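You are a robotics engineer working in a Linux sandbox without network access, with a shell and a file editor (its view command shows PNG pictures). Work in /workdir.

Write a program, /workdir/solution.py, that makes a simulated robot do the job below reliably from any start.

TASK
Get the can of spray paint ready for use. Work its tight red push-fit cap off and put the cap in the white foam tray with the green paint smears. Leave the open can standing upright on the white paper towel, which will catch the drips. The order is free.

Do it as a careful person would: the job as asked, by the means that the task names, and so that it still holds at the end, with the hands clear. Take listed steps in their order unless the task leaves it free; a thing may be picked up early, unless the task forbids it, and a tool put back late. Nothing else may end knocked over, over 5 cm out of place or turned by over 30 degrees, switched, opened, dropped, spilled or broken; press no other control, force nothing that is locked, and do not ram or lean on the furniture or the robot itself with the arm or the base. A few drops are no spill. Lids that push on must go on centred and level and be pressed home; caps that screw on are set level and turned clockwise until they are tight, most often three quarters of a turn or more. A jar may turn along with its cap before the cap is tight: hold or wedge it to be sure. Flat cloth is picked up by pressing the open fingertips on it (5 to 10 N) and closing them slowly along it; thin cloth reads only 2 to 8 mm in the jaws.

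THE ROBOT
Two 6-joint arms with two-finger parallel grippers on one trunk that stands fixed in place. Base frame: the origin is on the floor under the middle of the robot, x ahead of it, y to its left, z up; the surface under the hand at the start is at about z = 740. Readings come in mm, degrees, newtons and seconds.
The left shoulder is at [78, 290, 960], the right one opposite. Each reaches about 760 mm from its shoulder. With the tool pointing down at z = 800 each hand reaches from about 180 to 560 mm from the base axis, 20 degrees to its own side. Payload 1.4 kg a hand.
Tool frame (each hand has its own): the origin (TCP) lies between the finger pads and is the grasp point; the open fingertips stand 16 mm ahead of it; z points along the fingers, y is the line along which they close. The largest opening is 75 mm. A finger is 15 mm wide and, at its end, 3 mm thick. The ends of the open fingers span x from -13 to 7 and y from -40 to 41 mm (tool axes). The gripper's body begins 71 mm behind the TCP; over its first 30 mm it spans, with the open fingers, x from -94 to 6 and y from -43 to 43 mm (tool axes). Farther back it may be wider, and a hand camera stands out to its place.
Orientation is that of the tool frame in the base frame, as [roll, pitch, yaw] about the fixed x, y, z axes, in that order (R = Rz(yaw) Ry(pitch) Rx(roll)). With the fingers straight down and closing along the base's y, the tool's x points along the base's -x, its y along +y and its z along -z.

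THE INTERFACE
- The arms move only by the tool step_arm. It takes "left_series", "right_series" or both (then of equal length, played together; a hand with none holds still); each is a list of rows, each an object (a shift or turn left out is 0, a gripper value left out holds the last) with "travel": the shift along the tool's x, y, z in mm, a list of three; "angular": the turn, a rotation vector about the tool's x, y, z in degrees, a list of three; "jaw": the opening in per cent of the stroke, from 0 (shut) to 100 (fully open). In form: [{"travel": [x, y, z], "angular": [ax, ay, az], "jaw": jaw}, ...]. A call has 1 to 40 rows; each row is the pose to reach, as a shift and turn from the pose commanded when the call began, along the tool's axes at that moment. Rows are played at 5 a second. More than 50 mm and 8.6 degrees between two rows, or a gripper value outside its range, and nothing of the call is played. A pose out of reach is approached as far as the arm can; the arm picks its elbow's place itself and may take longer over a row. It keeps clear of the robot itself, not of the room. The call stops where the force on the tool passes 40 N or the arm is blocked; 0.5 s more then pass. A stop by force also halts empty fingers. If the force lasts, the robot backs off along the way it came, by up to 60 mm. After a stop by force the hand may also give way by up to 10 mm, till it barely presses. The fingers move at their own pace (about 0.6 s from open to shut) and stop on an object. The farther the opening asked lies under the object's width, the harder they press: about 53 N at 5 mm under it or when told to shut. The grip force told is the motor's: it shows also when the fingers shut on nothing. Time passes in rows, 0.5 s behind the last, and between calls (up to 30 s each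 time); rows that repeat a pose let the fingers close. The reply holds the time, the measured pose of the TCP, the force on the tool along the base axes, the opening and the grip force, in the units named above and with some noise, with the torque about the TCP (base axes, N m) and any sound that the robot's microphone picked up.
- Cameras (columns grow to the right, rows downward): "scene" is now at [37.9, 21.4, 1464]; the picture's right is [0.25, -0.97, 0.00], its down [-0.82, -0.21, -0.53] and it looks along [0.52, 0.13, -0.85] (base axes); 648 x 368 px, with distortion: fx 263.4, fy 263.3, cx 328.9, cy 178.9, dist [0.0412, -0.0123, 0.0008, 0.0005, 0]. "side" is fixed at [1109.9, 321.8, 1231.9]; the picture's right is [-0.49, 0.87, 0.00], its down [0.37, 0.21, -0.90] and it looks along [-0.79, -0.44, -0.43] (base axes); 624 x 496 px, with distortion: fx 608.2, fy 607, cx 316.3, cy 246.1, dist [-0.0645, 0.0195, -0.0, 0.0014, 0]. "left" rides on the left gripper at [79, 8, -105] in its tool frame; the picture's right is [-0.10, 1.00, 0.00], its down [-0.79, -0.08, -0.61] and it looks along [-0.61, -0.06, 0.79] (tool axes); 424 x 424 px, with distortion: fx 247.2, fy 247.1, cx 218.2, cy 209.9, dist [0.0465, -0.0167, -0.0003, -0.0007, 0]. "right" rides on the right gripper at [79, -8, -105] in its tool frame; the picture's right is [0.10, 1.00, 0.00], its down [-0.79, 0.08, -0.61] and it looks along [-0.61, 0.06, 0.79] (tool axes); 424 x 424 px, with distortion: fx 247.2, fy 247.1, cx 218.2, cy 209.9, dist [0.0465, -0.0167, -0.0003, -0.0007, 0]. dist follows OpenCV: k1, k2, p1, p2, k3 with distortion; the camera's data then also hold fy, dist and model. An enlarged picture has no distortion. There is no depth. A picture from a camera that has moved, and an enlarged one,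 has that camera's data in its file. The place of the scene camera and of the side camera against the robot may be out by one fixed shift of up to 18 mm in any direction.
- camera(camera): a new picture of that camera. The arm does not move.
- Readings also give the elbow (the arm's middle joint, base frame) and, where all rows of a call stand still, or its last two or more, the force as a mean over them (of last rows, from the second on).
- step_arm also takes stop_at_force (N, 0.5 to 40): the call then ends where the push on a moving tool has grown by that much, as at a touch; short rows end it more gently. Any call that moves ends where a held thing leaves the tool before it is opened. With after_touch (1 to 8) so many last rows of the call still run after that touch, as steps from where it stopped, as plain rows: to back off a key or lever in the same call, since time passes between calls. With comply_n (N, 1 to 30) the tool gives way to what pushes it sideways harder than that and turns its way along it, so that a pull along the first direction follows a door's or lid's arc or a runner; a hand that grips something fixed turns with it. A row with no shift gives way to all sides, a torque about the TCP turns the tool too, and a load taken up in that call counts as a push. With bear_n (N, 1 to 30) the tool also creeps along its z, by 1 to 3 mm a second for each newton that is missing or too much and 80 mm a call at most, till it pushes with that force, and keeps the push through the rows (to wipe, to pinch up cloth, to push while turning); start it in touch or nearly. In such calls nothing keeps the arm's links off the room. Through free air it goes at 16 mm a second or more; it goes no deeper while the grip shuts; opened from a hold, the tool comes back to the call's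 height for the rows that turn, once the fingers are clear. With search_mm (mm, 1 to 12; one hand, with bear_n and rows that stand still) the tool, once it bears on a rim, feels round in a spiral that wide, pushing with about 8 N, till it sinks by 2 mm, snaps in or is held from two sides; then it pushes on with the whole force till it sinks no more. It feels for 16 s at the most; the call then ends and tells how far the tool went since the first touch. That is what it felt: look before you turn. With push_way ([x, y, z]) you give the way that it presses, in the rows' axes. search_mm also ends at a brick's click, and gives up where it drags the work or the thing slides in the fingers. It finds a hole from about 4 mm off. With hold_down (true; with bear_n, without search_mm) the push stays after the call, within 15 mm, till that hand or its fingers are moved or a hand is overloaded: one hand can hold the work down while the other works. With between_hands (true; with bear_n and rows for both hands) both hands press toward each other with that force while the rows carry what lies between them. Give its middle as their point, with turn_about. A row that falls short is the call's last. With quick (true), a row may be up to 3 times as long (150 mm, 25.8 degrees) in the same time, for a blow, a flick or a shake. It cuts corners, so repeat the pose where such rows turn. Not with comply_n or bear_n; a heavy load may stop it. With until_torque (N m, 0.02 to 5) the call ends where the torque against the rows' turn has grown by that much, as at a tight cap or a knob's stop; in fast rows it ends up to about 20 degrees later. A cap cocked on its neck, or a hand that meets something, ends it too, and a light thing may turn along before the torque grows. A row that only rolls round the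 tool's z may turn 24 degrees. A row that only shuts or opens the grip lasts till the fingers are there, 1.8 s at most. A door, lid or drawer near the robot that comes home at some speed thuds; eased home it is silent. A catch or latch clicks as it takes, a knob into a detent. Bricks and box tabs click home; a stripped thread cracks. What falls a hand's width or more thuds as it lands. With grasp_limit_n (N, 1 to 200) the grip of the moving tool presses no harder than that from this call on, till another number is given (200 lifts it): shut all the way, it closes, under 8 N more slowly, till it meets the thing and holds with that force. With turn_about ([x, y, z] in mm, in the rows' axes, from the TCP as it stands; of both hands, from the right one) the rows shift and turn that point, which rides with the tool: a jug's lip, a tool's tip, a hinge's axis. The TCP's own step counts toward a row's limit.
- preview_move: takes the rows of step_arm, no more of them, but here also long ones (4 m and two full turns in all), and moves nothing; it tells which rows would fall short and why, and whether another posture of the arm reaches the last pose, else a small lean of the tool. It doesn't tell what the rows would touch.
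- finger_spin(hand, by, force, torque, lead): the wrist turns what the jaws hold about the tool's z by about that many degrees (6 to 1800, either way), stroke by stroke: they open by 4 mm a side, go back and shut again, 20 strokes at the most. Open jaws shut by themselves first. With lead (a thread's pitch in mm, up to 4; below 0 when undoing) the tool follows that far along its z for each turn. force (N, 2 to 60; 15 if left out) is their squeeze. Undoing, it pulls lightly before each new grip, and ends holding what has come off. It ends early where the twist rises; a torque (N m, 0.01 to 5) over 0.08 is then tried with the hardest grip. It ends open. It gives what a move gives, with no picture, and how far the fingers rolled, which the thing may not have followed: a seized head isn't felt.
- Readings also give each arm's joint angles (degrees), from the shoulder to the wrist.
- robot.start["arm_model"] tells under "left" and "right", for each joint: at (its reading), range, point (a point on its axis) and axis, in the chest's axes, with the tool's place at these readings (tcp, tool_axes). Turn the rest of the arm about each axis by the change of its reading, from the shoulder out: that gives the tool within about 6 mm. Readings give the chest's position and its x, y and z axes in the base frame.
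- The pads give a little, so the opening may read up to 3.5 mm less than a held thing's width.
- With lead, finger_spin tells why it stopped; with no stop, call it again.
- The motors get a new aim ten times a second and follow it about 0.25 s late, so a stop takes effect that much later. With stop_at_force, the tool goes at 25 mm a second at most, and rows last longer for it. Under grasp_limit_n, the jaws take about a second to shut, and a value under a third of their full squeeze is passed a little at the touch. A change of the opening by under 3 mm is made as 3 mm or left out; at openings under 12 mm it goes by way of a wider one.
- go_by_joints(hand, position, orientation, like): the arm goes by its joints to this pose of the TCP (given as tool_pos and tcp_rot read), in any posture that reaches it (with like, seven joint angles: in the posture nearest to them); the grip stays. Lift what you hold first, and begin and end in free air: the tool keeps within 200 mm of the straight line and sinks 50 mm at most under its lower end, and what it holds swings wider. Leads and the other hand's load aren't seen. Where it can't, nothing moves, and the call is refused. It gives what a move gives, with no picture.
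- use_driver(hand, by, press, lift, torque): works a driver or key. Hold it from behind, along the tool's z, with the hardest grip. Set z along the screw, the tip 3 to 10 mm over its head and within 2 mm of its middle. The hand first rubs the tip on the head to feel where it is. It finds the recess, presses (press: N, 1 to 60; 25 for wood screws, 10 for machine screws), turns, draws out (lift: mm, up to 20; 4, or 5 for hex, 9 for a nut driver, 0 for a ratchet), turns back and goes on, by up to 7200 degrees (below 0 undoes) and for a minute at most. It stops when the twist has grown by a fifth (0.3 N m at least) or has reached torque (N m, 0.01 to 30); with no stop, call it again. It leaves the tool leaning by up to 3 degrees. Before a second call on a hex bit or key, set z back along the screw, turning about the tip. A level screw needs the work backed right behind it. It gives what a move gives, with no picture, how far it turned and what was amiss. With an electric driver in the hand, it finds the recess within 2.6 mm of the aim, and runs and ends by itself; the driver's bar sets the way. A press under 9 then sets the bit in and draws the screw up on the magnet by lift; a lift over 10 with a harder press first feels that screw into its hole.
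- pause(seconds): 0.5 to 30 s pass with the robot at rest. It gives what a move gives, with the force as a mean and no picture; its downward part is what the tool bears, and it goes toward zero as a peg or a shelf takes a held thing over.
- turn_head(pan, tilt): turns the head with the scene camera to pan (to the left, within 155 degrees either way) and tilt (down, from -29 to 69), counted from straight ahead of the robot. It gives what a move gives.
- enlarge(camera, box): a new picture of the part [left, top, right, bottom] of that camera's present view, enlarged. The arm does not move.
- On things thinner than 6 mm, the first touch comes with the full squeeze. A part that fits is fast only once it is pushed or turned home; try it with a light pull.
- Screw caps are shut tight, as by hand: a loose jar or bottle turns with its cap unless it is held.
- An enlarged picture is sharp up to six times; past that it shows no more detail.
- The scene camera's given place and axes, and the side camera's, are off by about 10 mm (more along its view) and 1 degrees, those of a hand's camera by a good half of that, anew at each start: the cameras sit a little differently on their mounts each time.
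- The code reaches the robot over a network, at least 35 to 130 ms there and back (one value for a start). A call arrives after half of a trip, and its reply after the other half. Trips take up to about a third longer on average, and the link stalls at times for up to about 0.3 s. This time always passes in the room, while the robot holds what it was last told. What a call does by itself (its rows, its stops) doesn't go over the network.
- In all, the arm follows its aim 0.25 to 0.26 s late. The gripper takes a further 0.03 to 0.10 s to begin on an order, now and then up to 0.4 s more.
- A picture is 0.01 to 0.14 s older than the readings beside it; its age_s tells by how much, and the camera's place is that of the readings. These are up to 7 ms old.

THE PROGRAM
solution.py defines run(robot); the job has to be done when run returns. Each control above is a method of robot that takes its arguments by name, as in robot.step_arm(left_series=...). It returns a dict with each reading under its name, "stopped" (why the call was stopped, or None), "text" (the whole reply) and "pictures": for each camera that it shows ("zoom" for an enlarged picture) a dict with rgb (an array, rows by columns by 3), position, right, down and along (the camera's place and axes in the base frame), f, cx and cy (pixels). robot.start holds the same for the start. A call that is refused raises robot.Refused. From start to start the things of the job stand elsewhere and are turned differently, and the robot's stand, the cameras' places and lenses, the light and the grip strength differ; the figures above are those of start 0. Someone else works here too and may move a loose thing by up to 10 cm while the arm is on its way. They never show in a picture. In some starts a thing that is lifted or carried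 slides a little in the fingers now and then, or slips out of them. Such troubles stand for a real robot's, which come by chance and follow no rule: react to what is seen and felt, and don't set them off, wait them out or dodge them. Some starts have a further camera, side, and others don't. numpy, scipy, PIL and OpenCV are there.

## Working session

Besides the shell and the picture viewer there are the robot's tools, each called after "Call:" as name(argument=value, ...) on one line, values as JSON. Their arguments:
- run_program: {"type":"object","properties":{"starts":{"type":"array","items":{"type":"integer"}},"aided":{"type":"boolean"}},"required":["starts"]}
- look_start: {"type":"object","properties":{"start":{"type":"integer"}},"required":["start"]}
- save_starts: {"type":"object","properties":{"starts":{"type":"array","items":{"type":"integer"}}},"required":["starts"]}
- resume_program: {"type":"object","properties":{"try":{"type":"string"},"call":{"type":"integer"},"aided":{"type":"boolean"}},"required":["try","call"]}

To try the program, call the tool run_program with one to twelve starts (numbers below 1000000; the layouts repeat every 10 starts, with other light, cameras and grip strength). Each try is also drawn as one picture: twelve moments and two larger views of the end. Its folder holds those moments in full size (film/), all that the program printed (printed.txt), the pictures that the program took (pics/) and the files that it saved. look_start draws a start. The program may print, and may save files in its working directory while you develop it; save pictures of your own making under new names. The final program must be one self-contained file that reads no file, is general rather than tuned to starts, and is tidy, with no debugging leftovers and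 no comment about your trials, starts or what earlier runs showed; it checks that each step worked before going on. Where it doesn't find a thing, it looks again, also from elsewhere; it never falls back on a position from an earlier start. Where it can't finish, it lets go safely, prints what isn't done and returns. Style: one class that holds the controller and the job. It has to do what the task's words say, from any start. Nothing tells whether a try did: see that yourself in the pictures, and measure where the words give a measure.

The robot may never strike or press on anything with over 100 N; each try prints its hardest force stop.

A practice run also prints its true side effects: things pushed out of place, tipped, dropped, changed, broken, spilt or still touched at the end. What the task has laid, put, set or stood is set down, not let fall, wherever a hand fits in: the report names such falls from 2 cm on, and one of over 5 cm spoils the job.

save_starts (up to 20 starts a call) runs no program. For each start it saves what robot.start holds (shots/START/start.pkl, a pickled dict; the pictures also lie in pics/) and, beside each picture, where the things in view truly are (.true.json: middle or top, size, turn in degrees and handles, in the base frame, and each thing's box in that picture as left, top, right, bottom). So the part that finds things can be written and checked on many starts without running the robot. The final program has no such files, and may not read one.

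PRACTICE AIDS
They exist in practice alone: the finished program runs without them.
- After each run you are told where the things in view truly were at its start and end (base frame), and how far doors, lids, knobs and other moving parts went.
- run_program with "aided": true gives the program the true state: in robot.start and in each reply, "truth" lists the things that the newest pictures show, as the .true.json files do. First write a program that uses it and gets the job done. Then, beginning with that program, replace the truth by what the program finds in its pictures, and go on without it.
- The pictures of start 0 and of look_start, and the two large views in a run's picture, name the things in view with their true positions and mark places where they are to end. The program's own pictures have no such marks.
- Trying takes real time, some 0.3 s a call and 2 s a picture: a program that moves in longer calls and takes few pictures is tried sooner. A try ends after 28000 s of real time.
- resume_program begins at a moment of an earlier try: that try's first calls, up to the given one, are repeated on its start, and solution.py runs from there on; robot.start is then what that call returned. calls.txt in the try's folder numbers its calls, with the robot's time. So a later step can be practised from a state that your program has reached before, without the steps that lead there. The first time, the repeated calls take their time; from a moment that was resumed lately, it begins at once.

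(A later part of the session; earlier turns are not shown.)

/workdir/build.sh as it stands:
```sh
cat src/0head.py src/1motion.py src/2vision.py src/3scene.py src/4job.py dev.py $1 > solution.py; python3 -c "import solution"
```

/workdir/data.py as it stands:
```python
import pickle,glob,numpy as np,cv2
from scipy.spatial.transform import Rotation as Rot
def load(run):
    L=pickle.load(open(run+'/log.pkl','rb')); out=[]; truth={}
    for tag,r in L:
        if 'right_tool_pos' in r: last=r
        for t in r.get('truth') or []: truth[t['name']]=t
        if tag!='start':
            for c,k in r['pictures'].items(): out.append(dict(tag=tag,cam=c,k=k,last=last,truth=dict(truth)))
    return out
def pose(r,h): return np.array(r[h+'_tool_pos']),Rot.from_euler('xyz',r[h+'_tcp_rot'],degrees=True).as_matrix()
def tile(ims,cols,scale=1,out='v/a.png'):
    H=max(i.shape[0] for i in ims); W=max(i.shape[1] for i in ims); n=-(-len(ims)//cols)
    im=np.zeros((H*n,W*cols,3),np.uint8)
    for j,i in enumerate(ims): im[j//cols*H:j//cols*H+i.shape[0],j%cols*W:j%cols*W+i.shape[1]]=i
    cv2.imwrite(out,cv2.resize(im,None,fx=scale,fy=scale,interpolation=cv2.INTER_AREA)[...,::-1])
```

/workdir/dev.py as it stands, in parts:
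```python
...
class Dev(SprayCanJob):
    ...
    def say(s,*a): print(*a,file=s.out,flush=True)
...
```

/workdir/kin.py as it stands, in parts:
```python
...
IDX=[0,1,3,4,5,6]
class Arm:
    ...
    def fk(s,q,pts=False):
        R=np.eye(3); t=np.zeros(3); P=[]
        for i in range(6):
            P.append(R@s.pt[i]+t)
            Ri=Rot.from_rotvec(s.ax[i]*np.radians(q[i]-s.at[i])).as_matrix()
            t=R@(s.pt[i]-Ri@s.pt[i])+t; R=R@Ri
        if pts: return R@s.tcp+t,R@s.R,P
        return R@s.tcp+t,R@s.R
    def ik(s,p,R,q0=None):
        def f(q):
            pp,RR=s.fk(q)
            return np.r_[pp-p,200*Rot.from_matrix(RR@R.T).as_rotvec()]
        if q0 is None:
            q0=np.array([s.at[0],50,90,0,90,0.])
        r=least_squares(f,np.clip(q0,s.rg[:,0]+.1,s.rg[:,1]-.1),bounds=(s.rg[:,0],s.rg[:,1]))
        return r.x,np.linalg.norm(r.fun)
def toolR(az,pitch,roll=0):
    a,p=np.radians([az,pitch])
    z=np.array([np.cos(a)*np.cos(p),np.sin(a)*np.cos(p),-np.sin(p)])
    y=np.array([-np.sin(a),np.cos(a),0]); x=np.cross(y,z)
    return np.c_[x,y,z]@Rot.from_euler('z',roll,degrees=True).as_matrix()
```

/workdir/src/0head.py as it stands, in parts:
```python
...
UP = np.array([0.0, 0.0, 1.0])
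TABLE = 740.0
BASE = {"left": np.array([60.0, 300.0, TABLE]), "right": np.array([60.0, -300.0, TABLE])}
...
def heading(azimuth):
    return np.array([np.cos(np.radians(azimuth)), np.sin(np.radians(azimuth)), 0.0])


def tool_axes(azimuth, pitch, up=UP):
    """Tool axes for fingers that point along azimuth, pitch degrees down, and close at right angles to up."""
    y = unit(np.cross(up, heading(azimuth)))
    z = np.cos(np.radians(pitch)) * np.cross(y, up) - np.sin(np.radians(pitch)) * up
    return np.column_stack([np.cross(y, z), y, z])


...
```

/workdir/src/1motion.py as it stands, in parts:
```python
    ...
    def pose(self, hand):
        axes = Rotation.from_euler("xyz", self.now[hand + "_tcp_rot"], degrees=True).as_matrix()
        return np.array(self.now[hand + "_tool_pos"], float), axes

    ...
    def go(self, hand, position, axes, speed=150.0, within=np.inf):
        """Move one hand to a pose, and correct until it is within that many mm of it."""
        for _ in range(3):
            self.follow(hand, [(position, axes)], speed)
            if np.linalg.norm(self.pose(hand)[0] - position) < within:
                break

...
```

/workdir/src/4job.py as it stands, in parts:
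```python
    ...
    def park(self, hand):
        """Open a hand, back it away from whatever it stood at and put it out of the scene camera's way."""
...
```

Call:
run_program(starts=[10,13,15,18,19,21], aided=true)

```text
start 10: the program ran to its end; ended at 153 s after 94 calls; force stops 0; side effects: none; picture: runs/021_start10/film.png
truly, at the start (base frame, mm): spray can middle [713.0, 68.0, 830.0], turned 30.0 degrees; white foam tray middle [387.0, -101.0, 751.0], turned -127.0 degrees; stained paper towel middle [729.0, -88.0, 742.0], its own corners [[756.0, 15.0, 741.0], [625.0, -101.0, 741.0], [704.0, -191.0, 741.0], [835.0, -75.0, 741.0]], 100% lying open; mint spare pickup middle [511.0, -242.0, 749.0], turned -141.0 degrees; black spare pickup middle [494.0, -330.0, 749.0], turned -159.0 degrees
truly, at the end (base frame, mm): spray can middle [730.0, -90.0, 830.0], turned -34.0 degrees; white foam tray middle [386.0, -105.0, 751.0], turned -127.0 degrees; stained paper towel middle [729.0, -87.0, 741.0], its own corners [[755.0, 15.0, 743.0], [624.0, -101.0, 743.0], [705.0, -191.0, 741.0], [835.0, -74.0, 741.0]], 100% lying open; soldering iron lead middle [373.0, -465.0, 748.0]; soldering station power button middle [487.0, -534.0, 804.0], slid to -0.0 (shut 0.0, open 2.0); soldering iron middle [425.0, -651.0, 778.0], turned -135.0 degrees; temperature dial middle [521.0, -492.0, 777.0], turned to 135.0 degrees (shut 0.0, open 270.0); potentiometer in its wooden jig middle [269.0, -650.0, 755.0], turned -149.0 degrees; black spare pickup middle [494.0, -330.0, 749.0], turned -159.0 degrees; soldering station middle [554.0, -554.0, 789.0], turned -135.0 degrees; soldering iron stand middle [430.0, -656.0, 768.0], turned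 -135.0 degrees; mint spare pickup middle [511.0, -242.0, 749.0], turned -141.0 degrees; bottle cap middle [251.0, -767.0, 803.0], turned -110.0 degrees; lid middle [384.0, -106.0, 770.0], turned 76.0 degrees; tester power button middle [623.0, -421.0, 776.0], slid to -0.0 (shut 0.0, open 2.0); green paint dropper bottle middle [251.0, -767.0, 774.0], turned -110.0 degrees
truly, parts that move: temperature dial turns from 0 (shut) to 270 (open) degrees: 135 at the start, 135 to 135 on the way, 135 at the end; tester power button slides from 0 (shut) to 2 (open) mm: -0 at the start, -0 to -0 on the way, -0 at the end; soldering station power button slides from 0 (shut) to 2 (open) mm: -0 at the start, -0 to -0 on the way, -0 at the end

start 13: the program ran to its end; ended at 155 s after 96 calls; force stops 0; side effects: none; picture: runs/021_start13/film.png
truly, at the start (base frame, mm): spray can middle [501.0, 233.0, 830.0], turned 48.0 degrees; white foam tray middle [330.0, -3.0, 751.0], turned -122.0 degrees; stained paper towel middle [659.0, -17.0, 742.0], its own corners [[685.0, 85.0, 741.0], [554.0, -31.0, 741.0], [633.0, -120.0, 741.0], [764.0, -5.0, 741.0]], 100% lying open; black spare pickup middle [423.0, -259.0, 749.0], turned -159.0 degrees; temperature dial middle [450.0, -421.0, 777.0], turned to 135.0 degrees (shut 0.0, open 270.0); soldering station power button middle [417.0, -463.0, 804.0], slid to -0.0 (shut 0.0, open 2.0); mint spare pickup middle [440.0, -171.0, 749.0], turned -141.0 degrees; soldering iron lead middle [302.0, -395.0, 748.0]; tester power button middle [552.0, -350.0, 776.0], slid to -0.0 (shut 0.0, open 2.0); coil tester middle [560.0, -305.0, 758.0], turned -135.0 degrees; cream spare pickup middle [514.0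, -168.0, 749.0], turned -118.0 degrees; lid middle [501.0, 233.0, 913.0], turned 48.0 degrees; soldering station middle [484.0, -484.0, 789.0], turned -135.0 degrees; 9 V cell middle [608.0, -354.0, 773.0], turned -135.0 degrees; soldering iron middle [354.0, -581.0, 778.0], turned -135.0 degrees; soldering iron stand middle [359.0, -585.0, 768.0], turned -135.0 degrees
truly, at the end (base frame, mm): spray can middle [655.0, -22.0, 830.0], turned -24.0 degrees; white foam tray middle [330.0, -7.0, 751.0], turned -125.0 degrees; stained paper towel middle [658.0, -17.0, 741.0], its own corners [[684.0, 86.0, 741.0], [553.0, -30.0, 746.0], [633.0, -120.0, 741.0], [764.0, -4.0, 741.0]], 100% lying open; soldering station power button middle [417.0, -463.0, 804.0], slid to -0.0 (shut 0.0, open 2.0); soldering iron lead middle [302.0, -395.0, 748.0]; soldering iron middle [354.0, -581.0, 778.0], turned -135.0 degrees; temperature dial middle [450.0, -421.0, 777.0], turned to 135.0 degrees (shut 0.0, open 270.0); soldering station middle [484.0, -484.0, 789.0], turned -135.0 degrees; potentiometer in its wooden jig middle [198.0, -580.0, 755.0], turned -149.0 degrees; soldering iron stand middle [359.0, -585.0, 768.0], turned -135.0 degrees; black spare pickup middle [423.0, -259.0, 749.0], turned -159.0 degrees; bottle cap middle [180.0, -697.0, 803.0], turned -110.0 degrees; tester power button middle [552.0, -350.0, 776.0], slid to -0.0 (shut 0.0, open 2.0); reel of solder middle [314.0, -686.0, 760.0], turned -124.0 degrees; green paint dropper bottle middle [180.0, -697.0, 774.0], turned -110.0 degrees; solder reel stand middle [329.0, -697.0, 761.0], turned -124.0 degrees
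truly, parts that move: temperature dial turns from 0 (shut) to 270 (open) degrees: 135 at the start, 135 to 135 on the way, 135 at the end; soldering station power button slides from 0 (shut) to 2 (open) mm: -0 at the start, -0 to -0 on the way, -0 at the end; tester power button slides from 0 (shut) to 2 (open) mm: -0 at the start, -0 to -0 on the way, -0 at the end

start 15: the program ran to its end; ended at 214 s after 134 calls; force stops 0; side effects: spray can tipped; foam tray was pushed out of place; picture: runs/021_start15/film.png
truly, at the start (base frame, mm): spray can middle [600.0, 175.0, 830.0], turned -92.0 degrees; white foam tray middle [330.0, -116.0, 751.0], turned 141.0 degrees; stained paper towel middle [659.0, -88.0, 742.0], its own corners [[685.0, 14.0, 741.0], [554.0, -101.0, 741.0], [633.0, -191.0, 741.0], [764.0, -75.0, 741.0]], 100% lying open; black spare pickup middle [423.0, -330.0, 749.0], turned -159.0 degrees; mint spare pickup middle [440.0, -242.0, 749.0], turned -141.0 degrees; cream spare pickup middle [514.0, -239.0, 749.0], turned -118.0 degrees; coil tester middle [560.0, -376.0, 758.0], turned -135.0 degrees; tester power button middle [552.0, -421.0, 776.0], slid to -0.0 (shut 0.0, open 2.0); temperature dial middle [450.0, -492.0, 777.0], turned to 135.0 degrees (shut 0.0, open 270.0); soldering iron lead middle [302.0, -465.0, 748.0]; soldering station power button middle [417.0, -534.0, 804.0], slid to -0.0 (shut 0.0, open 2.0); soldering station middle [484.0, -554.0, 789.0], turned -135.0 degrees; lid middle [600.0, 175.0, 913.0], turned -92.0 degrees; rinsing glass middle [693.0, -438.0, 786.0], turned -135.0 degrees; soldering iron middle [354.0, -651.0, 778.0], turned -135.0 degrees; soldering iron stand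 middle [359.0, -656.0, 768.0], turned -135.0 degrees
truly, at the end (base frame, mm): spray can middle [414.0, -223.0, 773.0], turned 29.0 degrees; white foam tray middle [267.0, -181.0, 751.0], turned 113.0 degrees; stained paper towel middle [659.0, -88.0, 742.0], its own corners [[685.0, 14.0, 741.0], [554.0, -101.0, 741.0], [633.0, -191.0, 741.0], [764.0, -75.0, 741.0]], 100% lying open; soldering iron lead middle [302.0, -465.0, 748.0]; soldering station power button middle [417.0, -534.0, 804.0], slid to -0.0 (shut 0.0, open 2.0); temperature dial middle [450.0, -492.0, 777.0], turned to 135.0 degrees (shut 0.0, open 270.0); black spare pickup middle [425.0, -333.0, 749.0], turned -167.0 degrees; soldering iron middle [354.0, -651.0, 778.0], turned -135.0 degrees; soldering station middle [484.0, -554.0, 789.0], turned -135.0 degrees; potentiometer in its wooden jig middle [198.0, -651.0, 755.0], turned -149.0 degrees; mint spare pickup middle [468.0, -279.0, 749.0], turned -120.0 degrees; soldering iron stand middle [359.0, -656.0, 768.0], turned -135.0 degrees; tester power button middle [552.0, -421.0, 776.0], slid to -0.0 (shut 0.0, open 2.0); coil tester middle [560.0, -376.0, 758.0], turned -135.0 degrees; lid middle [345.0, -116.0, 777.0], turned -62.0 degrees; cream spare pickup middle [514.0, -239.0, 749.0], turned -117.0 degrees
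truly, parts that move: tester power button slides from 0 (shut) to 2 (open) mm: -0 at the start, -0 to -0 on the way, -0 at the end; temperature dial turns from 0 (shut) to 270 (open) degrees: 135 at the start, 135 to 135 on the way, 135 at the end; soldering station power button slides from 0 (shut) to 2 (open) mm: -0 at the start, -0 to -0 on the way, -0 at the end
not done

start 18: the program ran to its end; ended at 151 s after 94 calls; force stops 0; side effects: none; picture: runs/021_start18/film.png
truly, at the start (base frame, mm): spray can middle [607.0, 23.0, 830.0], turned -113.0 degrees; white foam tray middle [344.0, -103.0, 751.0], turned 55.0 degrees; stained paper towel middle [694.0, -123.0, 742.0], its own corners [[721.0, -21.0, 741.0], [589.0, -137.0, 741.0], [669.0, -226.0, 741.0], [800.0, -111.0, 741.0]], 100% lying open; lid middle [607.0, 23.0, 913.0], turned -113.0 degrees; mint spare pickup middle [475.0, -277.0, 749.0], turned -141.0 degrees; black spare pickup middle [459.0, -365.0, 749.0], turned -159.0 degrees; cream spare pickup middle [549.0, -274.0, 749.0], turned -118.0 degrees
truly, at the end (base frame, mm): spray can middle [697.0, -122.0, 830.0], turned -180.0 degrees; white foam tray middle [349.0, -111.0, 751.0], turned 55.0 degrees; stained paper towel middle [694.0, -123.0, 741.0], its own corners [[719.0, -20.0, 741.0], [589.0, -136.0, 745.0], [669.0, -226.0, 741.0], [800.0, -110.0, 741.0]], 100% lying open; soldering iron lead middle [338.0, -501.0, 748.0]; soldering station power button middle [452.0, -569.0, 804.0], slid to -0.0 (shut 0.0, open 2.0); black spare pickup middle [459.0, -365.0, 749.0], turned -159.0 degrees; temperature dial middle [485.0, -528.0, 777.0], turned to 135.0 degrees (shut 0.0, open 270.0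); soldering iron middle [390.0, -687.0, 778.0], turned -135.0 degrees; mint spare pickup middle [475.0, -277.0, 749.0], turned -141.0 degrees; soldering station middle [519.0, -590.0, 789.0], turned -135.0 degrees; potentiometer in its wooden jig middle [233.0, -686.0, 755.0], turned -149.0 degrees; tester power button middle [588.0, -456.0, 776.0], slid to -0.0 (shut 0.0, open 2.0); soldering iron stand middle [394.0, -691.0, 768.0], turned -135.0 degrees; lid middle [352.0, -108.0, 770.0], turned -72.0 degrees; coil tester middle [595.0, -411.0, 758.0], turned -135.0 degrees; cream spare pickup middle [549.0, -274.0, 749.0], turned -118.0 degrees
truly, parts that move: tester power button slides from 0 (shut) to 2 (open) mm: -0 at the start, -0 to -0 on the way, -0 at the end; soldering station power button slides from 0 (shut) to 2 (open) mm: -0 at the start, -0 to -0 on the way, -0 at the end; temperature dial turns from 0 (shut) to 270 (open) degrees: 135 at the start, 135 to 135 on the way, 135 at the end

start 19: the program ran to its end; ended at 158 s after 94 calls; force stops 0; side effects: none; picture: runs/021_start19/film.png
truly, at the start (base frame, mm): spray can middle [664.0, 80.0, 830.0], turned 83.0 degrees; white foam tray middle [367.0, -161.0, 751.0], turned 38.0 degrees; stained paper towel middle [729.0, -88.0, 742.0], its own corners [[756.0, 14.0, 741.0], [625.0, -101.0, 741.0], [704.0, -191.0, 741.0], [835.0, -75.0, 741.0]], 100% lying open; mint spare pickup middle [511.0, -242.0, 749.0], turned -141.0 degrees; black spare pickup middle [494.0, -330.0, 749.0], turned -159.0 degrees
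truly, at the end (base frame, mm): spray can middle [716.0, -108.0, 830.0], turned 15.0 degrees; white foam tray middle [373.0, -179.0, 751.0], turned 52.0 degrees; stained paper towel middle [732.0, -87.0, 741.0], its own corners [[758.0, 16.0, 741.0], [627.0, -101.0, 747.0], [708.0, -191.0, 741.0], [838.0, -74.0, 741.0]], 100% lying open; soldering iron lead middle [373.0, -465.0, 748.0]; soldering station power button middle [487.0, -534.0, 804.0], slid to -0.0 (shut 0.0, open 2.0); soldering iron middle [425.0, -651.0, 778.0], turned -135.0 degrees; temperature dial middle [520.0, -492.0, 777.0], turned to 135.0 degrees (shut 0.0, open 270.0); potentiometer in its wooden jig middle [269.0, -651.0, 755.0], turned -149.0 degrees; black spare pickup middle [494.0, -330.0, 749.0], turned -159.0 degrees; lid middle [388.0, -175.0, 770.0], turned 123.0 degrees; soldering station middle [554.0, -554.0, 789.0], turned -135.0 degrees; soldering iron stand middle [430.0, -656.0, 768.0], turned -135.0 degrees; bottle cap middle [251.0, -767.0, 803.0], turned -110.0 degrees; mint spare pickup middle [511.0, -242.0, 749.0], turned -141.0 degrees; tester power button middle [623.0, -421.0, 776.0], slid to -0.0 (shut 0.0, open 2.0); green paint dropper bottle middle [251.0, -767.0, 774.0], turned -110.0 degrees
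truly, parts that move: soldering station power button slides from 0 (shut) to 2 (open) mm: -0 at the start, -0 to -0 on the way, -0 at the end; temperature dial turns from 0 (shut) to 270 (open) degrees: 135 at the start, 135 to 135 on the way, 135 at the end; tester power button slides from 0 (shut) to 2 (open) mm: -0 at the start, -0 to -0 on the way, -0 at the end

start 21: the program ran to its end; ended at 226 s after 147 calls; force stops 0; side effects: none; picture: runs/021_start21/film.png
truly, at the start (base frame, mm): spray can middle [553.0, 120.0, 830.0], turned 101.0 degrees; white foam tray middle [305.0, -135.0, 751.0], turned 135.0 degrees; stained paper towel middle [659.0, -88.0, 742.0], its own corners [[685.0, 14.0, 741.0], [554.0, -101.0, 741.0], [633.0, -191.0, 741.0], [764.0, -75.0, 741.0]], 100% lying open; black spare pickup middle [423.0, -330.0, 749.0], turned -159.0 degrees; mint spare pickup middle [440.0, -242.0, 749.0], turned -141.0 degrees; cream spare pickup middle [514.0, -239.0, 749.0], turned -118.0 degrees; coil tester middle [560.0, -376.0, 758.0], turned -135.0 degrees; tester power button middle [552.0, -421.0, 776.0], slid to -0.0 (shut 0.0, open 2.0); temperature dial middle [450.0, -492.0, 777.0], turned to 135.0 degrees (shut 0.0, open 270.0); soldering iron lead middle [302.0, -465.0, 748.0]; soldering station power button middle [417.0, -534.0, 804.0], slid to -0.0 (shut 0.0, open 2.0); 9 V cell middle [608.0, -424.0, 773.0], turned -135.0 degrees; lid middle [553.0, 120.0, 913.0], turned 101.0 degrees; soldering station middle [484.0, -554.0, 789.0], turned -135.0 degrees; rinsing glass middle [693.0, -438.0, 786.0], turned -135.0 degrees; soldering iron middle [354.0, -651.0, 778.0], turned -135.0 degrees
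truly, at the end (base frame, mm): spray can middle [434.0, -66.0, 829.0], turned 176.0 degrees; white foam tray middle [326.0, -127.0, 751.0], turned 136.0 degrees; stained paper towel middle [659.0, -88.0, 742.0], its own corners [[685.0, 14.0, 741.0], [554.0, -101.0, 741.0], [633.0, -191.0, 741.0], [764.0, -75.0, 741.0]], 100% lying open; soldering iron lead middle [302.0, -465.0, 748.0]; soldering station power button middle [417.0, -534.0, 804.0], slid to -0.0 (shut 0.0, open 2.0); temperature dial middle [450.0, -492.0, 777.0], turned to 135.0 degrees (shut 0.0, open 270.0); black spare pickup middle [423.0, -330.0, 749.0], turned -159.0 degrees; soldering iron middle [354.0, -651.0, 778.0], turned -135.0 degrees; soldering station middle [484.0, -554.0, 789.0], turned -135.0 degrees; potentiometer in its wooden jig middle [198.0, -651.0, 755.0], turned -149.0 degrees; mint spare pickup middle [440.0, -242.0, 749.0], turned -141.0 degrees; soldering iron stand middle [359.0, -656.0, 768.0], turned -135.0 degrees; tester power button middle [552.0, -421.0, 776.0], slid to -0.0 (shut 0.0, open 2.0); coil tester middle [560.0, -376.0, 758.0], turned -135.0 degrees; lid middle [324.0, -121.0, 770.0], turned 128.0 degrees; cream spare pickup middle [514.0, -239.0, 749.0], turned -118.0 degrees
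truly, parts that move: tester power button slides from 0 (shut) to 2 (open) mm: -0 at the start, -0 to -0 on the way, -0 at the end; temperature dial turns from 0 (shut) to 270 (open) degrees: 135 at the start, 135 to 135 on the way, 135 at the end; soldering station power button slides from 0 (shut) to 2 (open) mm: -0 at the start, -0 to -0 on the way, -0 at the end
not done
```

```bash
cd /workdir; python3 summ.py runs/021_start* | cut -c1-200
```

```text
== runs/021_start10
   27 move_can [496  50 831] tilt 2
   29 move_can [499  52 830] tilt 0
   # again towel 0.76 [0.8, -1.3, 0.0]
   71 put_can [ 1 -3 89] tilt 1
   73 put_can [ 1 -3 89] tilt 0
   # again tray 0.59 [-2.5, 1.3, 0.0]
   85 put_cap/set_down/set_jaw  tray moved [ 4 -7  0]
   85 put_cap [-2  0 20] tilt 2
   87 put_cap [-3 -1 19] tilt 0
   # on cap [-3.2, 0.9]
   # on can [2.2, -9.0]
   end 94 survey/find_red enlarge scene  {'y can': ([730, -90, 830], 0), ' tray': ([386, -105, 751], 0), 'towel': ([729, -87, 741], None), 'lid': ([384, -106, 770], 0)}
== runs/021_start13
   28 move_can [492 124 831] tilt 2
   30 move_can [494 126 830] tilt 0
   # again towel 0.75 [1.2, -2.6, 0.0]
   73 put_can [-5 -6 90] tilt 2
   75 put_can [-3 -5 89] tilt 0
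   # again tray 0.62 [0.0, 0.0, 0.0]
   87 put_cap/set_down/set_jaw  tray moved [ 10 -11   0]
   87 put_cap [-15   5  21] tilt 4
   89 put_cap [-14   5  19] tilt 0
   93 survey  tray moved [-10   7   0]
   # on cap [-7.8, 9.1]
   # on can [-1.9, -5.4]
   end 96 survey/find_red enlarge scene  {'y can': ([655, -22, 830], 0), ' tray': ([330, -7, 751], 0), 'towel': ([658, -17, 741], None), 'lid': ([326, -9, 770], 0)}
== runs/021_start15
   35 move_can [472  56 830] tilt 1
   37 move_can [473  57 830] tilt 0
   # again towel 0.71 [-70.4, 452.9, 0.0]
   80 put_can [-154  200  143] tilt 1
   82 put_can [-148  199   90] tilt 4
   # again tray 0.75 [0.0, 0.0, 0.0]
   93 put_cap/set_down/set_jaw  tray moved [-25 -55  42]
   93 put_cap [ 39  49 -22] tilt 3
   95 put_cap/set_down/set_jaw  tray moved [-11  -1  -4]
   95 put_cap [ 49  54 -19] tilt 9
   99 survey  tray moved [-27  -9 -38]
   # SETBACK can't find the can
   # SETBACK can't find the can
   # SETBACK can't find the can
   end 134 survey/find_red enlarge scene  {'y can': ([414, -223, 773], 90), ' tray': ([267, -181, 751], 0), 'towel': ([659, -88, 742], None), 'lid': ([345, -116, 777], 23)}
== runs/021_start18
   27 move_can [500  46 830] tilt 1
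   29 move_can [501  47 830] tilt 0
   # again towel 0.7 [1.6, -3.0, 0.0]
   72 put_can [ 2  0 90] tilt 2
   74 put_can [ 3  1 89] tilt 0
   # again tray 0.65 [0.2, 0.3, 0.0]
   85 put_cap/set_down/set_jaw  tray moved [ 5 -8  0]
   85 put_cap [ 4  2 20] tilt 2
   87 put_cap [ 3  3 19] tilt 0
   # on cap [2.4, -0.5]
   # on can [5.1, -7.6]
   end 94 survey/find_red enlarge scene  {'y can': ([697, -122, 830], 0), ' tray': ([349, -111, 751], 0), 'towel': ([694, -123, 741], None), 'lid': ([352, -108, 770], 0)}
== runs/021_start19
   28 move_can [482  23 831] tilt 2
   30 move_can [484  25 830] tilt 1
   48 uncap/take/set_jaw  tray moved [  4 -14   0]
   # again towel 0.72 [2.1, -0.1, 0.0]
   72 put_can [-16 -22  89] tilt 1
   74 put_can [-16 -21  89] tilt 0
   # again tray 0.67 [3.5, -15.4, 0.0]
   85 put_cap [14  4 22] tilt 6
   87 put_cap [15  3 19] tilt 0
   # on cap [12.2, -8.8]
   # on can [-26.1, -9.0]
   end 94 survey/find_red enlarge scene  {'y can': ([716, -108, 830], 0), ' tray': ([373, -179, 751], 0), 'towel': ([732, -87, 741], None), 'lid': ([388, -175, 770], 0)}
== runs/021_start21
   28 move_can [490  42 831] tilt 2
   30 move_can [492  44 830] tilt 0
   # again towel 0.64 [-24.0, 467.7, 0.0]
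   71 put_can [-136  195  139] tilt 0
   73 put_can [-132  192   90] tilt 5
   # again tray 0.7 [-0.0, 0.1, 0.0]
   83 put_cap/set_down/set_jaw  tray moved [ 4 -8  0]
   83 put_cap [-1  4 20] tilt 2
   85 put_cap [-2  5 19] tilt 0
   # on cap [5.8, -0.5]
   # on can [-144.3, 153.3]
   # SETBACK the right hand has missed its grip
   # on cap [5.8, -0.5]
   # on can [-144.3, 153.3]
   122 move_can/take  tray moved [45 33  0]
   low 122 move_can/take camera right [('y can' 50 0.32
   # SETBACK the right camera has lost sight of the open can
   126 survey  tray moved [-28 -17   0]
   126 survey can moved [-13  -8  -1] 0
   # on cap [5.1, -2.4]
   # on can [-154.8, 156.2]
   # SETBACK the right hand has missed its grip
   end 147 park t 225.6 | R  {'y can': ([434, -66, 829], 0), ' tray': ([326, -127, 751], 0), 'towel': ([659, -88, 742], None), 'lid': ([324, -121, 770], 0)}
```

```bash
cd /workdir && python3 - <<'E'
from data import *
ims=[]
for s in (15,21,13,19):
    D=[d for d in load(f'runs/021_start{s}') if 'look_again' in d['tag']]
    ims.append(D[0]['k']['rgb'])
    if s in(13,19): ims.append(D[1]['k']['rgb'])
tile(ims,2,1)
E
grep -E "spot|uncap/take" runs/021_start19/dev.txt | grep -v " L \[" | head -14 | cut -c1-200
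```

```text
   # spot [511.0, 45.0, 740.0]
   # spot [511.0, 45.0, 740.0]
37 uncap/take t 62.0 | R [ 507.7 -171.4  949.2] [179.  64. -91.] F[-6.  1. -0.] g75.0/0 
38 uncap/take camera right [('y can', [484, 25, 830], 1), (' tray', [367, -161, 751], 0), ('towel', [729, -88, 742], None), ('lid', [483, 25, 913], 1)]
39 uncap/take t 65.4 | R [483.2 -94.2 881.9] [173.  81. -97.] F[ 5. -2. -2.] g75.0/0 
40 uncap/take camera right [('y can', [484, 25, 830], 1), (' tray', [367, -161, 751], 0), ('towel', [729, -88, 742], None), ('lid', [483, 25, 913], 1)]
41 uncap/take t 68.1 | R [487.9 -45.4 864.1] [180.  83. -90.] F[-2. -2.  2.] g75.0/0 
42 uncap/take camera right [('y can', [484, 25, 830], 1), (' tray', [367, -161, 751], 0), ('towel', [729, -88, 742], None), ('lid', [483, 25, 913], 1)]
43 uncap/take t 70.6 | R [490.2 -16.4 838.6] [174.  82. -96.] F[-6. -3.  4.] g75.0/0 
44 uncap/take camera right [('y can', [484, 25, 830], 1), (' tray', [367, -162, 751], 0), ('towel', [729, -88, 742], None), ('lid', [483, 25, 913], 1)]
45 uncap/take t 73.1 | R [491.6   8.2 834.4] [173.  82. -97.] F[-3. -2.  2.] g75.0/0 
46 uncap/take t 74.7 | R [493.1  35.5 834.4] [180.  82. -91.] F[-2. -2.  2.] g75.0/0 
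47 uncap/take/set_jaw/set_jaw t 76.1 | R [494.2  36.4 834.7] [179.  82. -91.] F[ 1. -1.  1.] g64.6/57 
48 uncap/take/set_jaw enlarge side [('y can', [485, 26, 830], 0), (' tray', [371, -176, 751], 0), ('towel', [729, -88, 742], None), ('lid', [485, 25, 913], 0)]
```

View /workdir/v/a.png

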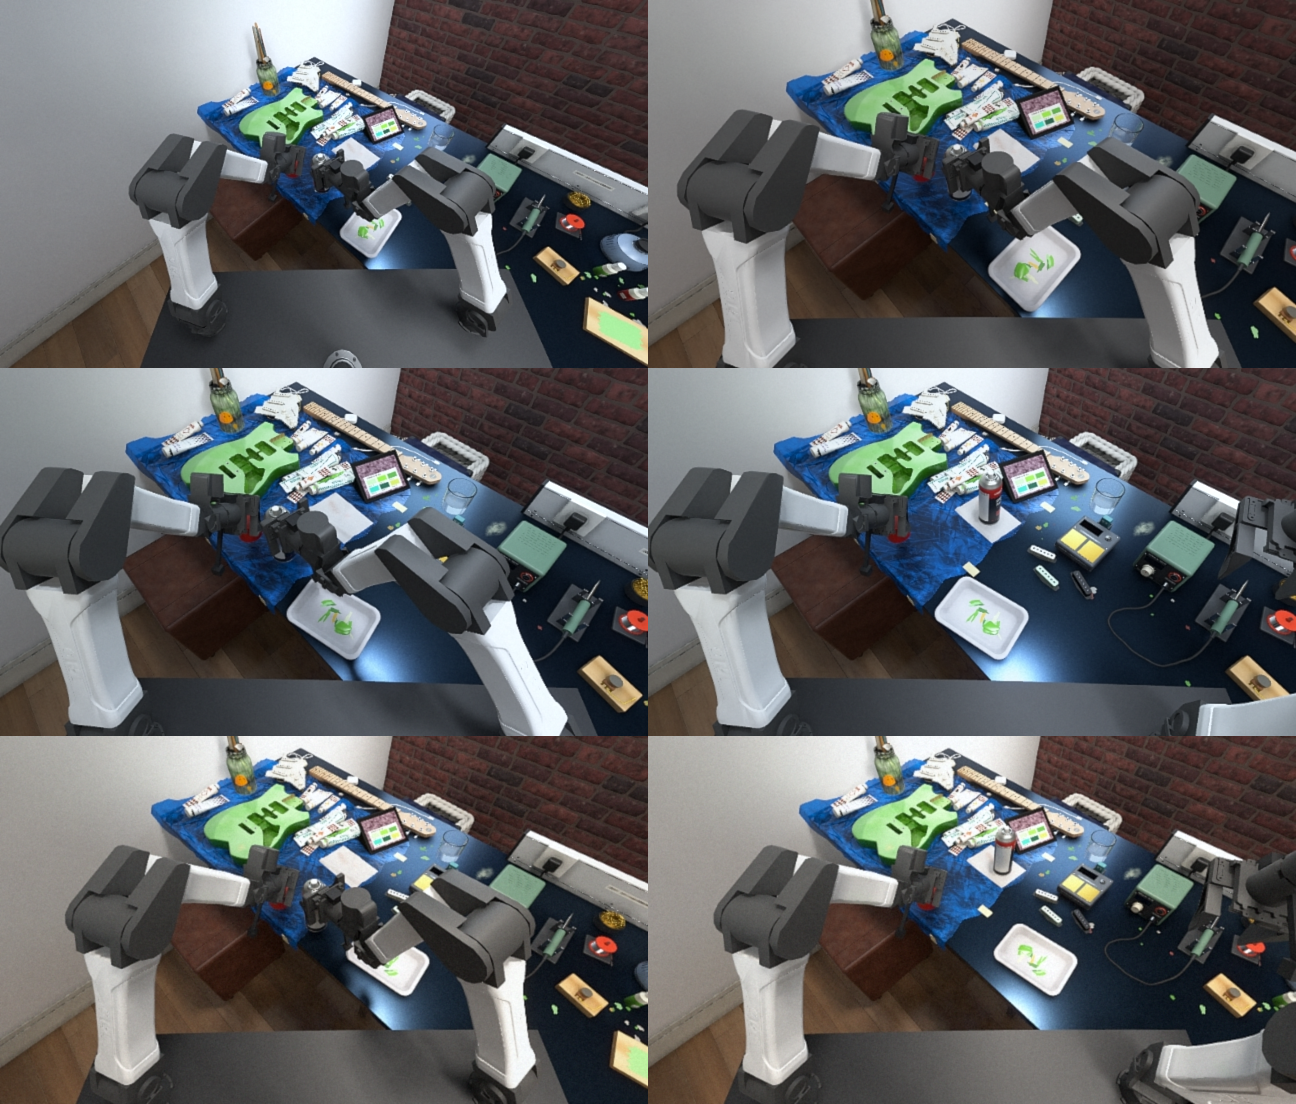

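```bash
cd /workdir && python3 - <<'E'
from kin import *
L=pickle.load(open('runs/021_start13/log.pkl','rb')); st=L[0][1]
A={h:Arm(st,h) for h in('left','right')}
np.set_printoptions(precision=0,suppress=True,linewidth=200)
for h,az,p,z in(('left',-90,42,918),('left',-90,50,920),('left',-90,50,990),('left',-80,50,990),('left',-70,50,990),('right',90,10,840),('right',90,15,840)):
    print(h,az,p,z)
    for y in(-20,50,125):
        print('   y',y,[ (x,round(A[h].ik(np.array([x,y,z]),toolR(az,p))[1])) for x in(460,500,520,540,560,580,600)])
# wrist points in the tool frame
for h in A:
    p,R,P=A[h].fk(A[h].at,True); print(h,[(R.T@(q-p)).round() for q in P[3:]])
for r in (L[60][1],L[70][1],L[83][1]):
  if 'left_elbow' in r:
    for h in A:
        q=np.array(r[h+'_joint angles'])[IDX]; p,R,P=A[h].fk(q,True); print(h,r[h+'_elbow'],P[2].round(),[(R.T@(x-p)).round() for x in P[3:]])
E
```

```text
left -90 42 918
   y -20 [(460, 0), (500, 0), (520, 0), (540, 0), (560, 6), (580, 17), (600, 28)]
   y 50 [(460, 0), (500, 0), (520, 0), (540, 0), (560, 0), (580, 8), (600, 19)]
   y 125 [(460, 0), (500, 0), (520, 0), (540, 0), (560, 0), (580, 4), (600, 16)]
left -90 50 920
   y -20 [(460, 0), (500, 0), (520, 0), (540, 6), (560, 17), (580, 28), (600, 39)]
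   y 50 [(460, 0), (500, 0), (520, 0), (540, 0), (560, 5), (580, 16), (600, 28)]
   y 125 [(460, 0), (500, 0), (520, 0), (540, 0), (560, 0), (580, 10), (600, 21)]
left -90 50 990
   y -20 [(460, 0), (500, 4), (520, 14), (540, 24), (560, 34), (580, 44), (600, 55)]
   y 50 [(460, 0), (500, 0), (520, 2), (540, 12), (560, 23), (580, 34), (600, 44)]
   y 125 [(460, 0), (500, 0), (520, 0), (540, 8), (560, 17), (580, 28), (600, 39)]
left -80 50 990
   y -20 [(460, 0), (500, 0), (520, 3), (540, 13), (560, 23), (580, 33), (600, 44)]
   y 50 [(460, 0), (500, 0), (520, 0), (540, 1), (560, 11), (580, 22), (600, 32)]
   y 125 [(460, 0), (500, 0), (520, 0), (540, 0), (560, 4), (580, 15), (600, 26)]
left -70 50 990
   y -20 [(460, 0), (500, 0), (520, 0), (540, 4), (560, 14), (580, 24), (600, 35)]
   y 50 [(460, 0), (500, 0), (520, 0), (540, 0), (560, 1), (580, 11), (600, 22)]
   y 125 [(460, 0), (500, 0), (520, 0), (540, 0), (560, 0), (580, 3), (600, 14)]
right 90 10 840
   y -20 [(460, 0), (500, 0), (520, 0), (540, 0), (560, 0), (580, 0), (600, 0)]
   y 50 [(460, 0), (500, 0), (520, 0), (540, 0), (560, 0), (580, 0), (600, 0)]
   y 125 [(460, 0), (500, 0), (520, 0), (540, 0), (560, 0), (580, 0), (600, 0)]
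right 90 15 840
   y -20 [(460, 0), (500, 0), (520, 0), (540, 0), (560, 0), (580, 0), (600, 0)]
   y 50 [(460, 0), (500, 0), (520, 0), (540, 0), (560, 0), (580, 0), (600, 0)]
   y 125 [(460, 0), (500, 0), (520, 0), (540, 0), (560, 0), (580, 0), (600, 4)]
left [array([ -44.,   -1., -240.]), array([ -83.,   -7., -166.]), array([ -44.,    0., -131.])]
right [array([ -44.,    1., -240.]), array([ -83.,   -0., -166.]), array([ -44.,    0., -131.])]
left [228.0, 279.1, 1177.0] [ 229.  279. 1177.] [array([ -44.,   -5., -240.]), array([ -83.,   -1., -166.]), array([ -44.,    0., -131.])]
right [274.9, -193.1, 1105.8] [ 275. -193. 1106.] [array([ -44.,   -4., -240.]), array([ -83.,   -2., -166.]), array([ -44.,    0., -131.])]
left [151.1, 196.9, 1196.1] [ 151.  197. 1196.] [array([ -44.,   -3., -240.]), array([ -83.,   -2., -166.]), array([ -44.,    0., -131.])]
right [64.9, -302.9, 1224.0] [  65. -303. 1224.] [array([ -45.,    4., -240.]), array([ -83.,   -7., -166.]), array([ -44.,    0., -131.])]
```

```bash
cd /workdir && awk '$1==93,$1==110' runs/021_start21/dev.txt | cut -c1-230 | grep -v "^ *# \[{"; awk '$1==115,$1==123' runs/021_start21/dev.txt | cut -c1-200; python3 - <<'E'
from data import *
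D=[d for d in load('runs/021_start21') if d['tag'].startswith('move_can/take')][5:]
tile([cv2.resize(d['k']['rgb'],(424,424)) for d in D[:10]],5,0.65)
E
```

```text
93 move_can/take t 156.8 | R [ 271.3 -258.4  981.4] [ 171.   47. -171.] F[ 2. -1.  4.] g74.7/0  right hand out of reach, approached as far as the arm can:row 10 (row 10: the arm would meet the robot's body; short by 5.0 mm and 1.0
94 move_can/take camera right [('y can', [444, -62, 829], 0), (' tray', [309, -143, 751], 0), ('towel', [659, -88, 742], None), ('lid', [307, -138, 770], 0)]
   # fit 210 [451.1, -43.1, 882.3] [-8.5, -10.8] 0.99
95 move_can/take t 158.3 | R [ 271.5 -258.3  981.1] [ 171.   47. -171.] F[ 1. -1.  2.] g74.7/0  right hand out of reach, approached as far as the arm can:row 1 (row 1: the arm would meet the robot's body; short by 4.0 mm and 1.0 d
96 move_can/take camera right [('y can', [444, -62, 829], 0), (' tray', [309, -143, 751], 0), ('towel', [659, -88, 742], None), ('lid', [307, -138, 770], 0)]
   # fit 130 [449.6, -43.9, 882.8] [-8.7, -10.9] 0.96
97 move_can/take t 159.8 | R [ 271.5 -258.3  981. ] [ 171.   47. -171.] F[ 2. -1.  2.] g74.7/0  right hand out of reach, approached as far as the arm can:row 1 (row 1: the arm would meet the robot's body; short by 5.0 mm and 1.0 d
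98 move_can/take camera right [('y can', [444, -62, 829], 0), (' tray', [309, -143, 751], 0), ('towel', [659, -88, 742], None), ('lid', [307, -138, 770], 0)]
   # fit 85 [449.1, -44.1, 882.9] [-8.8, -10.9] 0.96
99 move_can/take t 161.2 | R [ 271.5 -258.3  980.9] [ 171.   47. -171.] F[ 1. -1.  2.] g74.7/0  right hand out of reach, approached as far as the arm can:row 1 (row 1: the arm would meet the robot's body; short by 5.0 mm and 1.0 d
100 move_can/take camera right [('y can', [444, -62, 829], 0), (' tray', [309, -143, 751], 0), ('towel', [659, -88, 742], None), ('lid', [307, -138, 770], 0)]
   # fit 50 [448.7, -44.6, 883.3] [-8.9, -11.1] 0.98
101 move_can/take t 162.9 | R [ 272.  -257.7  981.2] [ 171.   47. -171.] F[ 1. -0.  2.] g74.7/0  right hand out of reach, approached as far as the arm can:row 2 (row 2: the arm would meet the robot's body; short by 6.0 mm and 1.0 
102 move_can/take t 164.0 | R [ 272.  -257.8  981.2] [ 171.   47. -171.] F[ 1. -0.  2.] g74.7/0  right hand out of reach, approached as far as the arm can:row 2 (row 2: the arm would meet the robot's body; short by 6.0 mm and 1.0 
103 move_can/take t 164.8 | R [ 271.9 -257.8  981.1] [ 171.   47. -171.] F[0. 0. 2.] g74.7/0  right hand out of reach, approached as far as the arm can:row 1 (row 1: the arm would meet the robot's body; short by 3.0 mm and 1.0 deg
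104 move_can/take t 165.6 | R [ 271.9 -257.8  981.1] [ 171.   47. -171.] F[ 1. -1.  2.] g74.7/0  right hand out of reach, approached as far as the arm can:row 1 (row 1: the arm would meet the robot's body; short by 3.0 mm and 1.0 
   # left over [120.9, 80.3, 255.3]
105 move_can/take/set_jaw/set_jaw t 167.2 | R [ 271.9 -257.4  981. ] [ 171.   47. -171.] F[ 0. -1.  2.] g0.0/39 
106 move_can/take/set_jaw enlarge side [('y can', [444, -62, 829], 0), (' tray', [309, -143, 751], 0), ('towel', [659, -88, 742], None), ('lid', [307, -138, 770], 0)]
   # SETBACK the right hand has missed its grip
107 park/set_jaw/set_jaw t 168.9 | R [ 271.9 -257.2  980.9] [ 171.   47. -171.] F[ 1. -1.  2.] g75.1/0 
108 park/set_jaw enlarge side [('y can', [444, -62, 829], 0), (' tray', [309, -143, 751], 0), ('towel', [659, -88, 742], None), ('lid', [307, -138, 770], 0)]
109 park t 169.8 | R [ 271.9 -257.2  980.9] [ 171.   47. -171.] F[ 1. -0.  2.] g75.1/0  right hand out of reach, approached as far as the arm can:row 1 (row 1: the arm would meet the robot's body; short by 5.0 mm and 0.0 degrees)
110 park t 172.6 | R [ 281.1 -427.8 1026.7] [180.  10. 161.] F[-2.  2. -4.] g75.1/0 
115 move_can/take t 181.2 | R [ 273.5 -253.   982.3] [ 172.   48. -170.] F[-0. -3.  2.] g75.1/0  right hand out of reach, approached as far as the arm can:row 11 (row 11: the arm would meet the robot'
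116 move_can/take camera right [('y can', [444, -62, 829], 0), (' tray', [309, -143, 751], 0), ('towel', [659, -88, 742], None), ('lid', [307, -138, 770], 0)]
   # fit 210 [474.5, -18.0, 868.4] [-3.4, -6.2] 0.86
117 move_can/take t 182.8 | R [ 273.7 -252.8  982.4] [ 172.   48. -170.] F[ 1. -1.  2.] g75.1/0  right hand out of reach, approached as far as the arm can:row 1 (row 1: the arm would meet the robot's 
118 move_can/take camera right [('y can', [444, -62, 829], 0), (' tray', [309, -143, 751], 0), ('towel', [659, -88, 742], None), ('lid', [307, -138, 770], 0)]
   # fit 130 [474.1, -18.2, 868.5] [-3.3, -6.3] 0.87
119 move_can/take t 184.2 | R [ 273.6 -252.8  982.3] [ 172.   48. -170.] F[ 1. -3.  2.] g75.1/0  right hand out of reach, approached as far as the arm can:row 1 (row 1: the arm would meet the robot's 
120 move_can/take camera right [('y can', [444, -62, 829], 0), (' tray', [309, -143, 751], 0), ('towel', [659, -88, 742], None), ('lid', [307, -138, 770], 0)]
   # fit 85 [475.2, -17.5, 867.9] [-3.1, -6.2] 0.87
121 move_can/take t 189.8 | R [442.1 -45.  897.8] [ 78.  86. 108.] F[-3. -4. 11.] g75.1/0 
122 move_can/take camera right [('y can', [447, -58, 830], 2), (' tray', [354, -110, 751], 0), ('towel', [659, -88, 742], None), ('lid', [353, -103, 768], 0)]
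   # fit 50 [474.8, -12.1, 869.5] [-5.1, -6.5] 0.32
   # SETBACK the right camera has lost sight of the open can
123 park t 192.9 | R [364.  -87.8 922.8] [141.  85. 172.] F[ 4.  2. -6.] g75.1/0 
```

View /workdir/v/a.png

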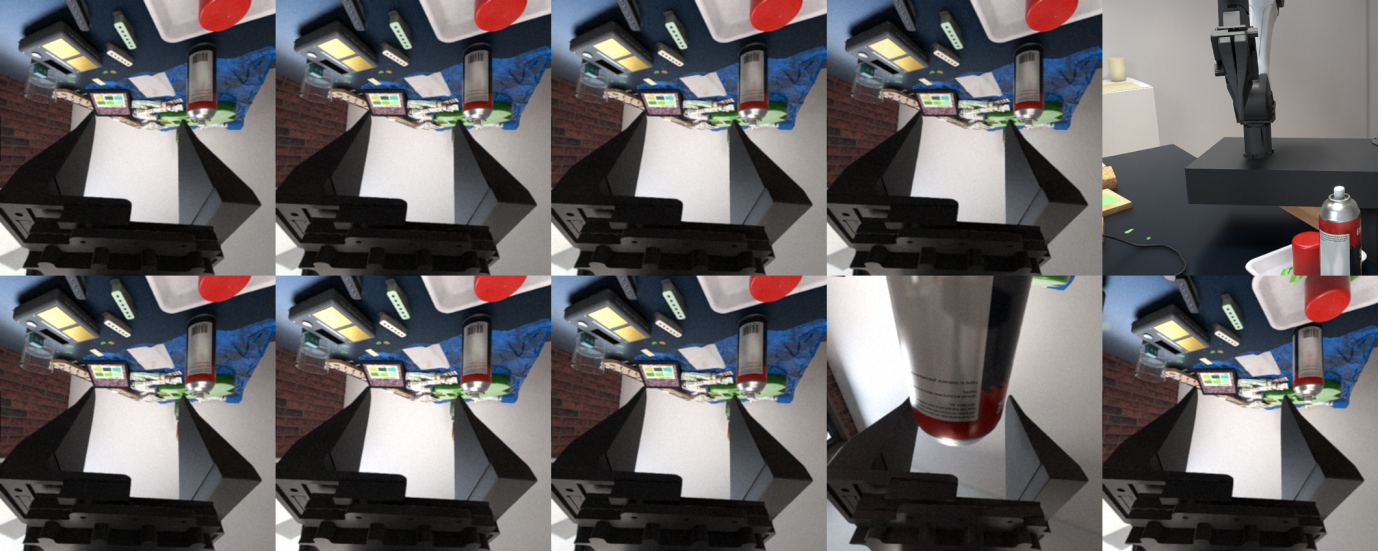

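```bash
cd /workdir && cat > e9.py <<'E'

def run(robot):
    import re
    J=Dev(robot); h='right'
    J.park('left'); J.park(h)
    J.go(h,BASE[h]+520*heading(30)+260*UP,tool_axes(30,30))
    here,own=J.pose(h)
    first=True
    for pitch in (10,20,30,40,50,60,75,90):
        line=[]
        for z in (775,850,900,960):
            res=[]
            for radii in (range(440,140,-10),range(440,800,10)):
                rows=[{'travel':(own.T@(BASE[h]+r*heading(30)+(z-TABLE)*UP-here)).tolist(),'angular':Rotation.from_matrix(own.T@tool_axes(30,pitch)).as_rotvec(degrees=True).tolist()} for r in radii]
                rep=robot.preview_move(right_series=rows)
                if first: J.say({k:v for k,v in rep.items() if k!='truth'}); first=False
                m=re.search(r'rows? (\d+)',rep['text'])
                res.append(radii[int(m[1])-1] if m else None)
            line.append((z,res))
        J.say(pitch,line)
E
sh build.sh e9.py
```

```text
(no output)
```

Call:
run_program(starts=[0], aided=true)

```text
start 0: the program ran to its end; ended at 19 s after 67 calls; force stops 0; side effects: none; picture: runs/022_start0/film.png
truly, at the start (base frame, mm): spray can middle [713.0, 68.0, 830.0], turned 30.0 degrees; white foam tray middle [387.0, -101.0, 751.0], turned -127.0 degrees; stained paper towel middle [729.0, -88.0, 742.0], its own corners [[756.0, 15.0, 741.0], [625.0, -101.0, 741.0], [704.0, -191.0, 741.0], [835.0, -75.0, 741.0]], 100% lying open; mint spare pickup middle [511.0, -242.0, 749.0], turned -141.0 degrees; black spare pickup middle [494.0, -330.0, 749.0], turned -159.0 degrees; lid middle [713.0, 68.0, 913.0], turned 30.0 degrees; cream spare pickup middle [584.0, -239.0, 749.0], turned -118.0 degrees
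truly, at the end (base frame, mm): spray can middle [713.0, 68.0, 830.0], turned 30.0 degrees; white foam tray middle [387.0, -101.0, 751.0], turned -127.0 degrees; stained paper towel middle [729.0, -88.0, 742.0], its own corners [[756.0, 15.0, 741.0], [625.0, -101.0, 741.0], [704.0, -191.0, 741.0], [835.0, -75.0, 741.0]], 100% lying open; lid middle [713.0, 68.0, 913.0], turned 30.0 degrees; mint spare pickup middle [511.0, -242.0, 749.0], turned -141.0 degrees; cream spare pickup middle [584.0, -239.0, 749.0], turned -118.0 degrees; black spare pickup middle [494.0, -330.0, 749.0], turned -159.0 degrees; large ribbed tube cap middle [824.0, 1.0, 759.0], turned 35.0 degrees; small fluted tube cap middle [830.0, 48.0, 763.0], turned 35.0 degrees; coil tester middle [631.0, -376.0, 758.0], turned -135.0 degrees; light copper paint tube middle [867.0, -3.0, 771.0], turned 35.0 degrees; turquoise paint tube middle [842.0, 29.0, 747.0], turned -131.0 degrees; leaf green paint tube middle [878.0, -77.0, 751.0], turned 35.0 degrees; mars black paint tube middle [867.0, 54.0, 757.0], turned -140.0 degrees; tester power button middle [623.0, -421.0, 776.0], slid to -0.0 (shut 0.0, open 2.0); tablet middle [869.0, -220.0, 780.0], turned -154.0 degrees
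truly, parts that move: soldering station power button slides from 0 (shut) to 2 (open) mm: -0 at the start, -0 to -0 on the way, -0 at the end; temperature dial turns from 0 (shut) to 270 (open) degrees: 135 at the start, 135 to 135 on the way, 135 at the end; tester power button slides from 0 (shut) to 2 (open) mm: -0 at the start, -0 to -0 on the way, -0 at the end
```

```bash
cd /workdir && tail -9 runs/022_start0/dev.txt | cut -c1-900
```

```text
{'stopped': None, 'text': 'right hand would fall short: row 1, 2, 3, 4, 5, 6, 7, 8, 9, 10, 11, 12, 13, 14, 15, 16, 17, 18, 19, 20, 21, 22, 23, 24, 25, 26, 27, 28, 29, 30 (row 1: joint 4 at its end (1 is at the shoulder); short by 26.0 mm and 2.0 degrees; no clear posture reaches the last pose from here)', 'right hand would fall short': 'row 1, 2, 3, 4, 5, 6, 7, 8, 9, 10, 11, 12, 13, 14, 15, 16, 17, 18, 19, 20, 21, 22, 23, 24, 25, 26, 27, 28, 29, 30 (row 1: joint 4 at its end (1 is at the shoulder); short by 26.0 mm and 2.0 degrees; no clear posture reaches the last pose from here)', 'pictures': {}}
10 [(775, [440, 440]), (850, [400, 770]), (900, [320, 770]), (960, [220, 760])]
20 [(775, [380, 750]), (850, [300, 750]), (900, [270, 750]), (960, [200, 740])]
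30 [(775, [280, 730]), (850, [270, 720]), (900, [190, 720]), (960, [220, 700])]
40 [(775, [270, 700]), (850, [270, 690]), (900, [200, 680]), (960, [220, 660])]
50 [(775, [260, 660]), (850, [190, 650]), (900, [210, 640]), (960, [210, 620])]
60 [(775, [260, 620]), (850, [180, 610]), (900, [210, 590]), (960, [180, 570])]
75 [(775, [230, 560]), (850, [180, 540]), (900, [180, 530]), (960, [None, 500])]
90 [(775, [150, 490]), (850, [160, 480]), (900, [None, 460]), (960, [440, 440])]
```

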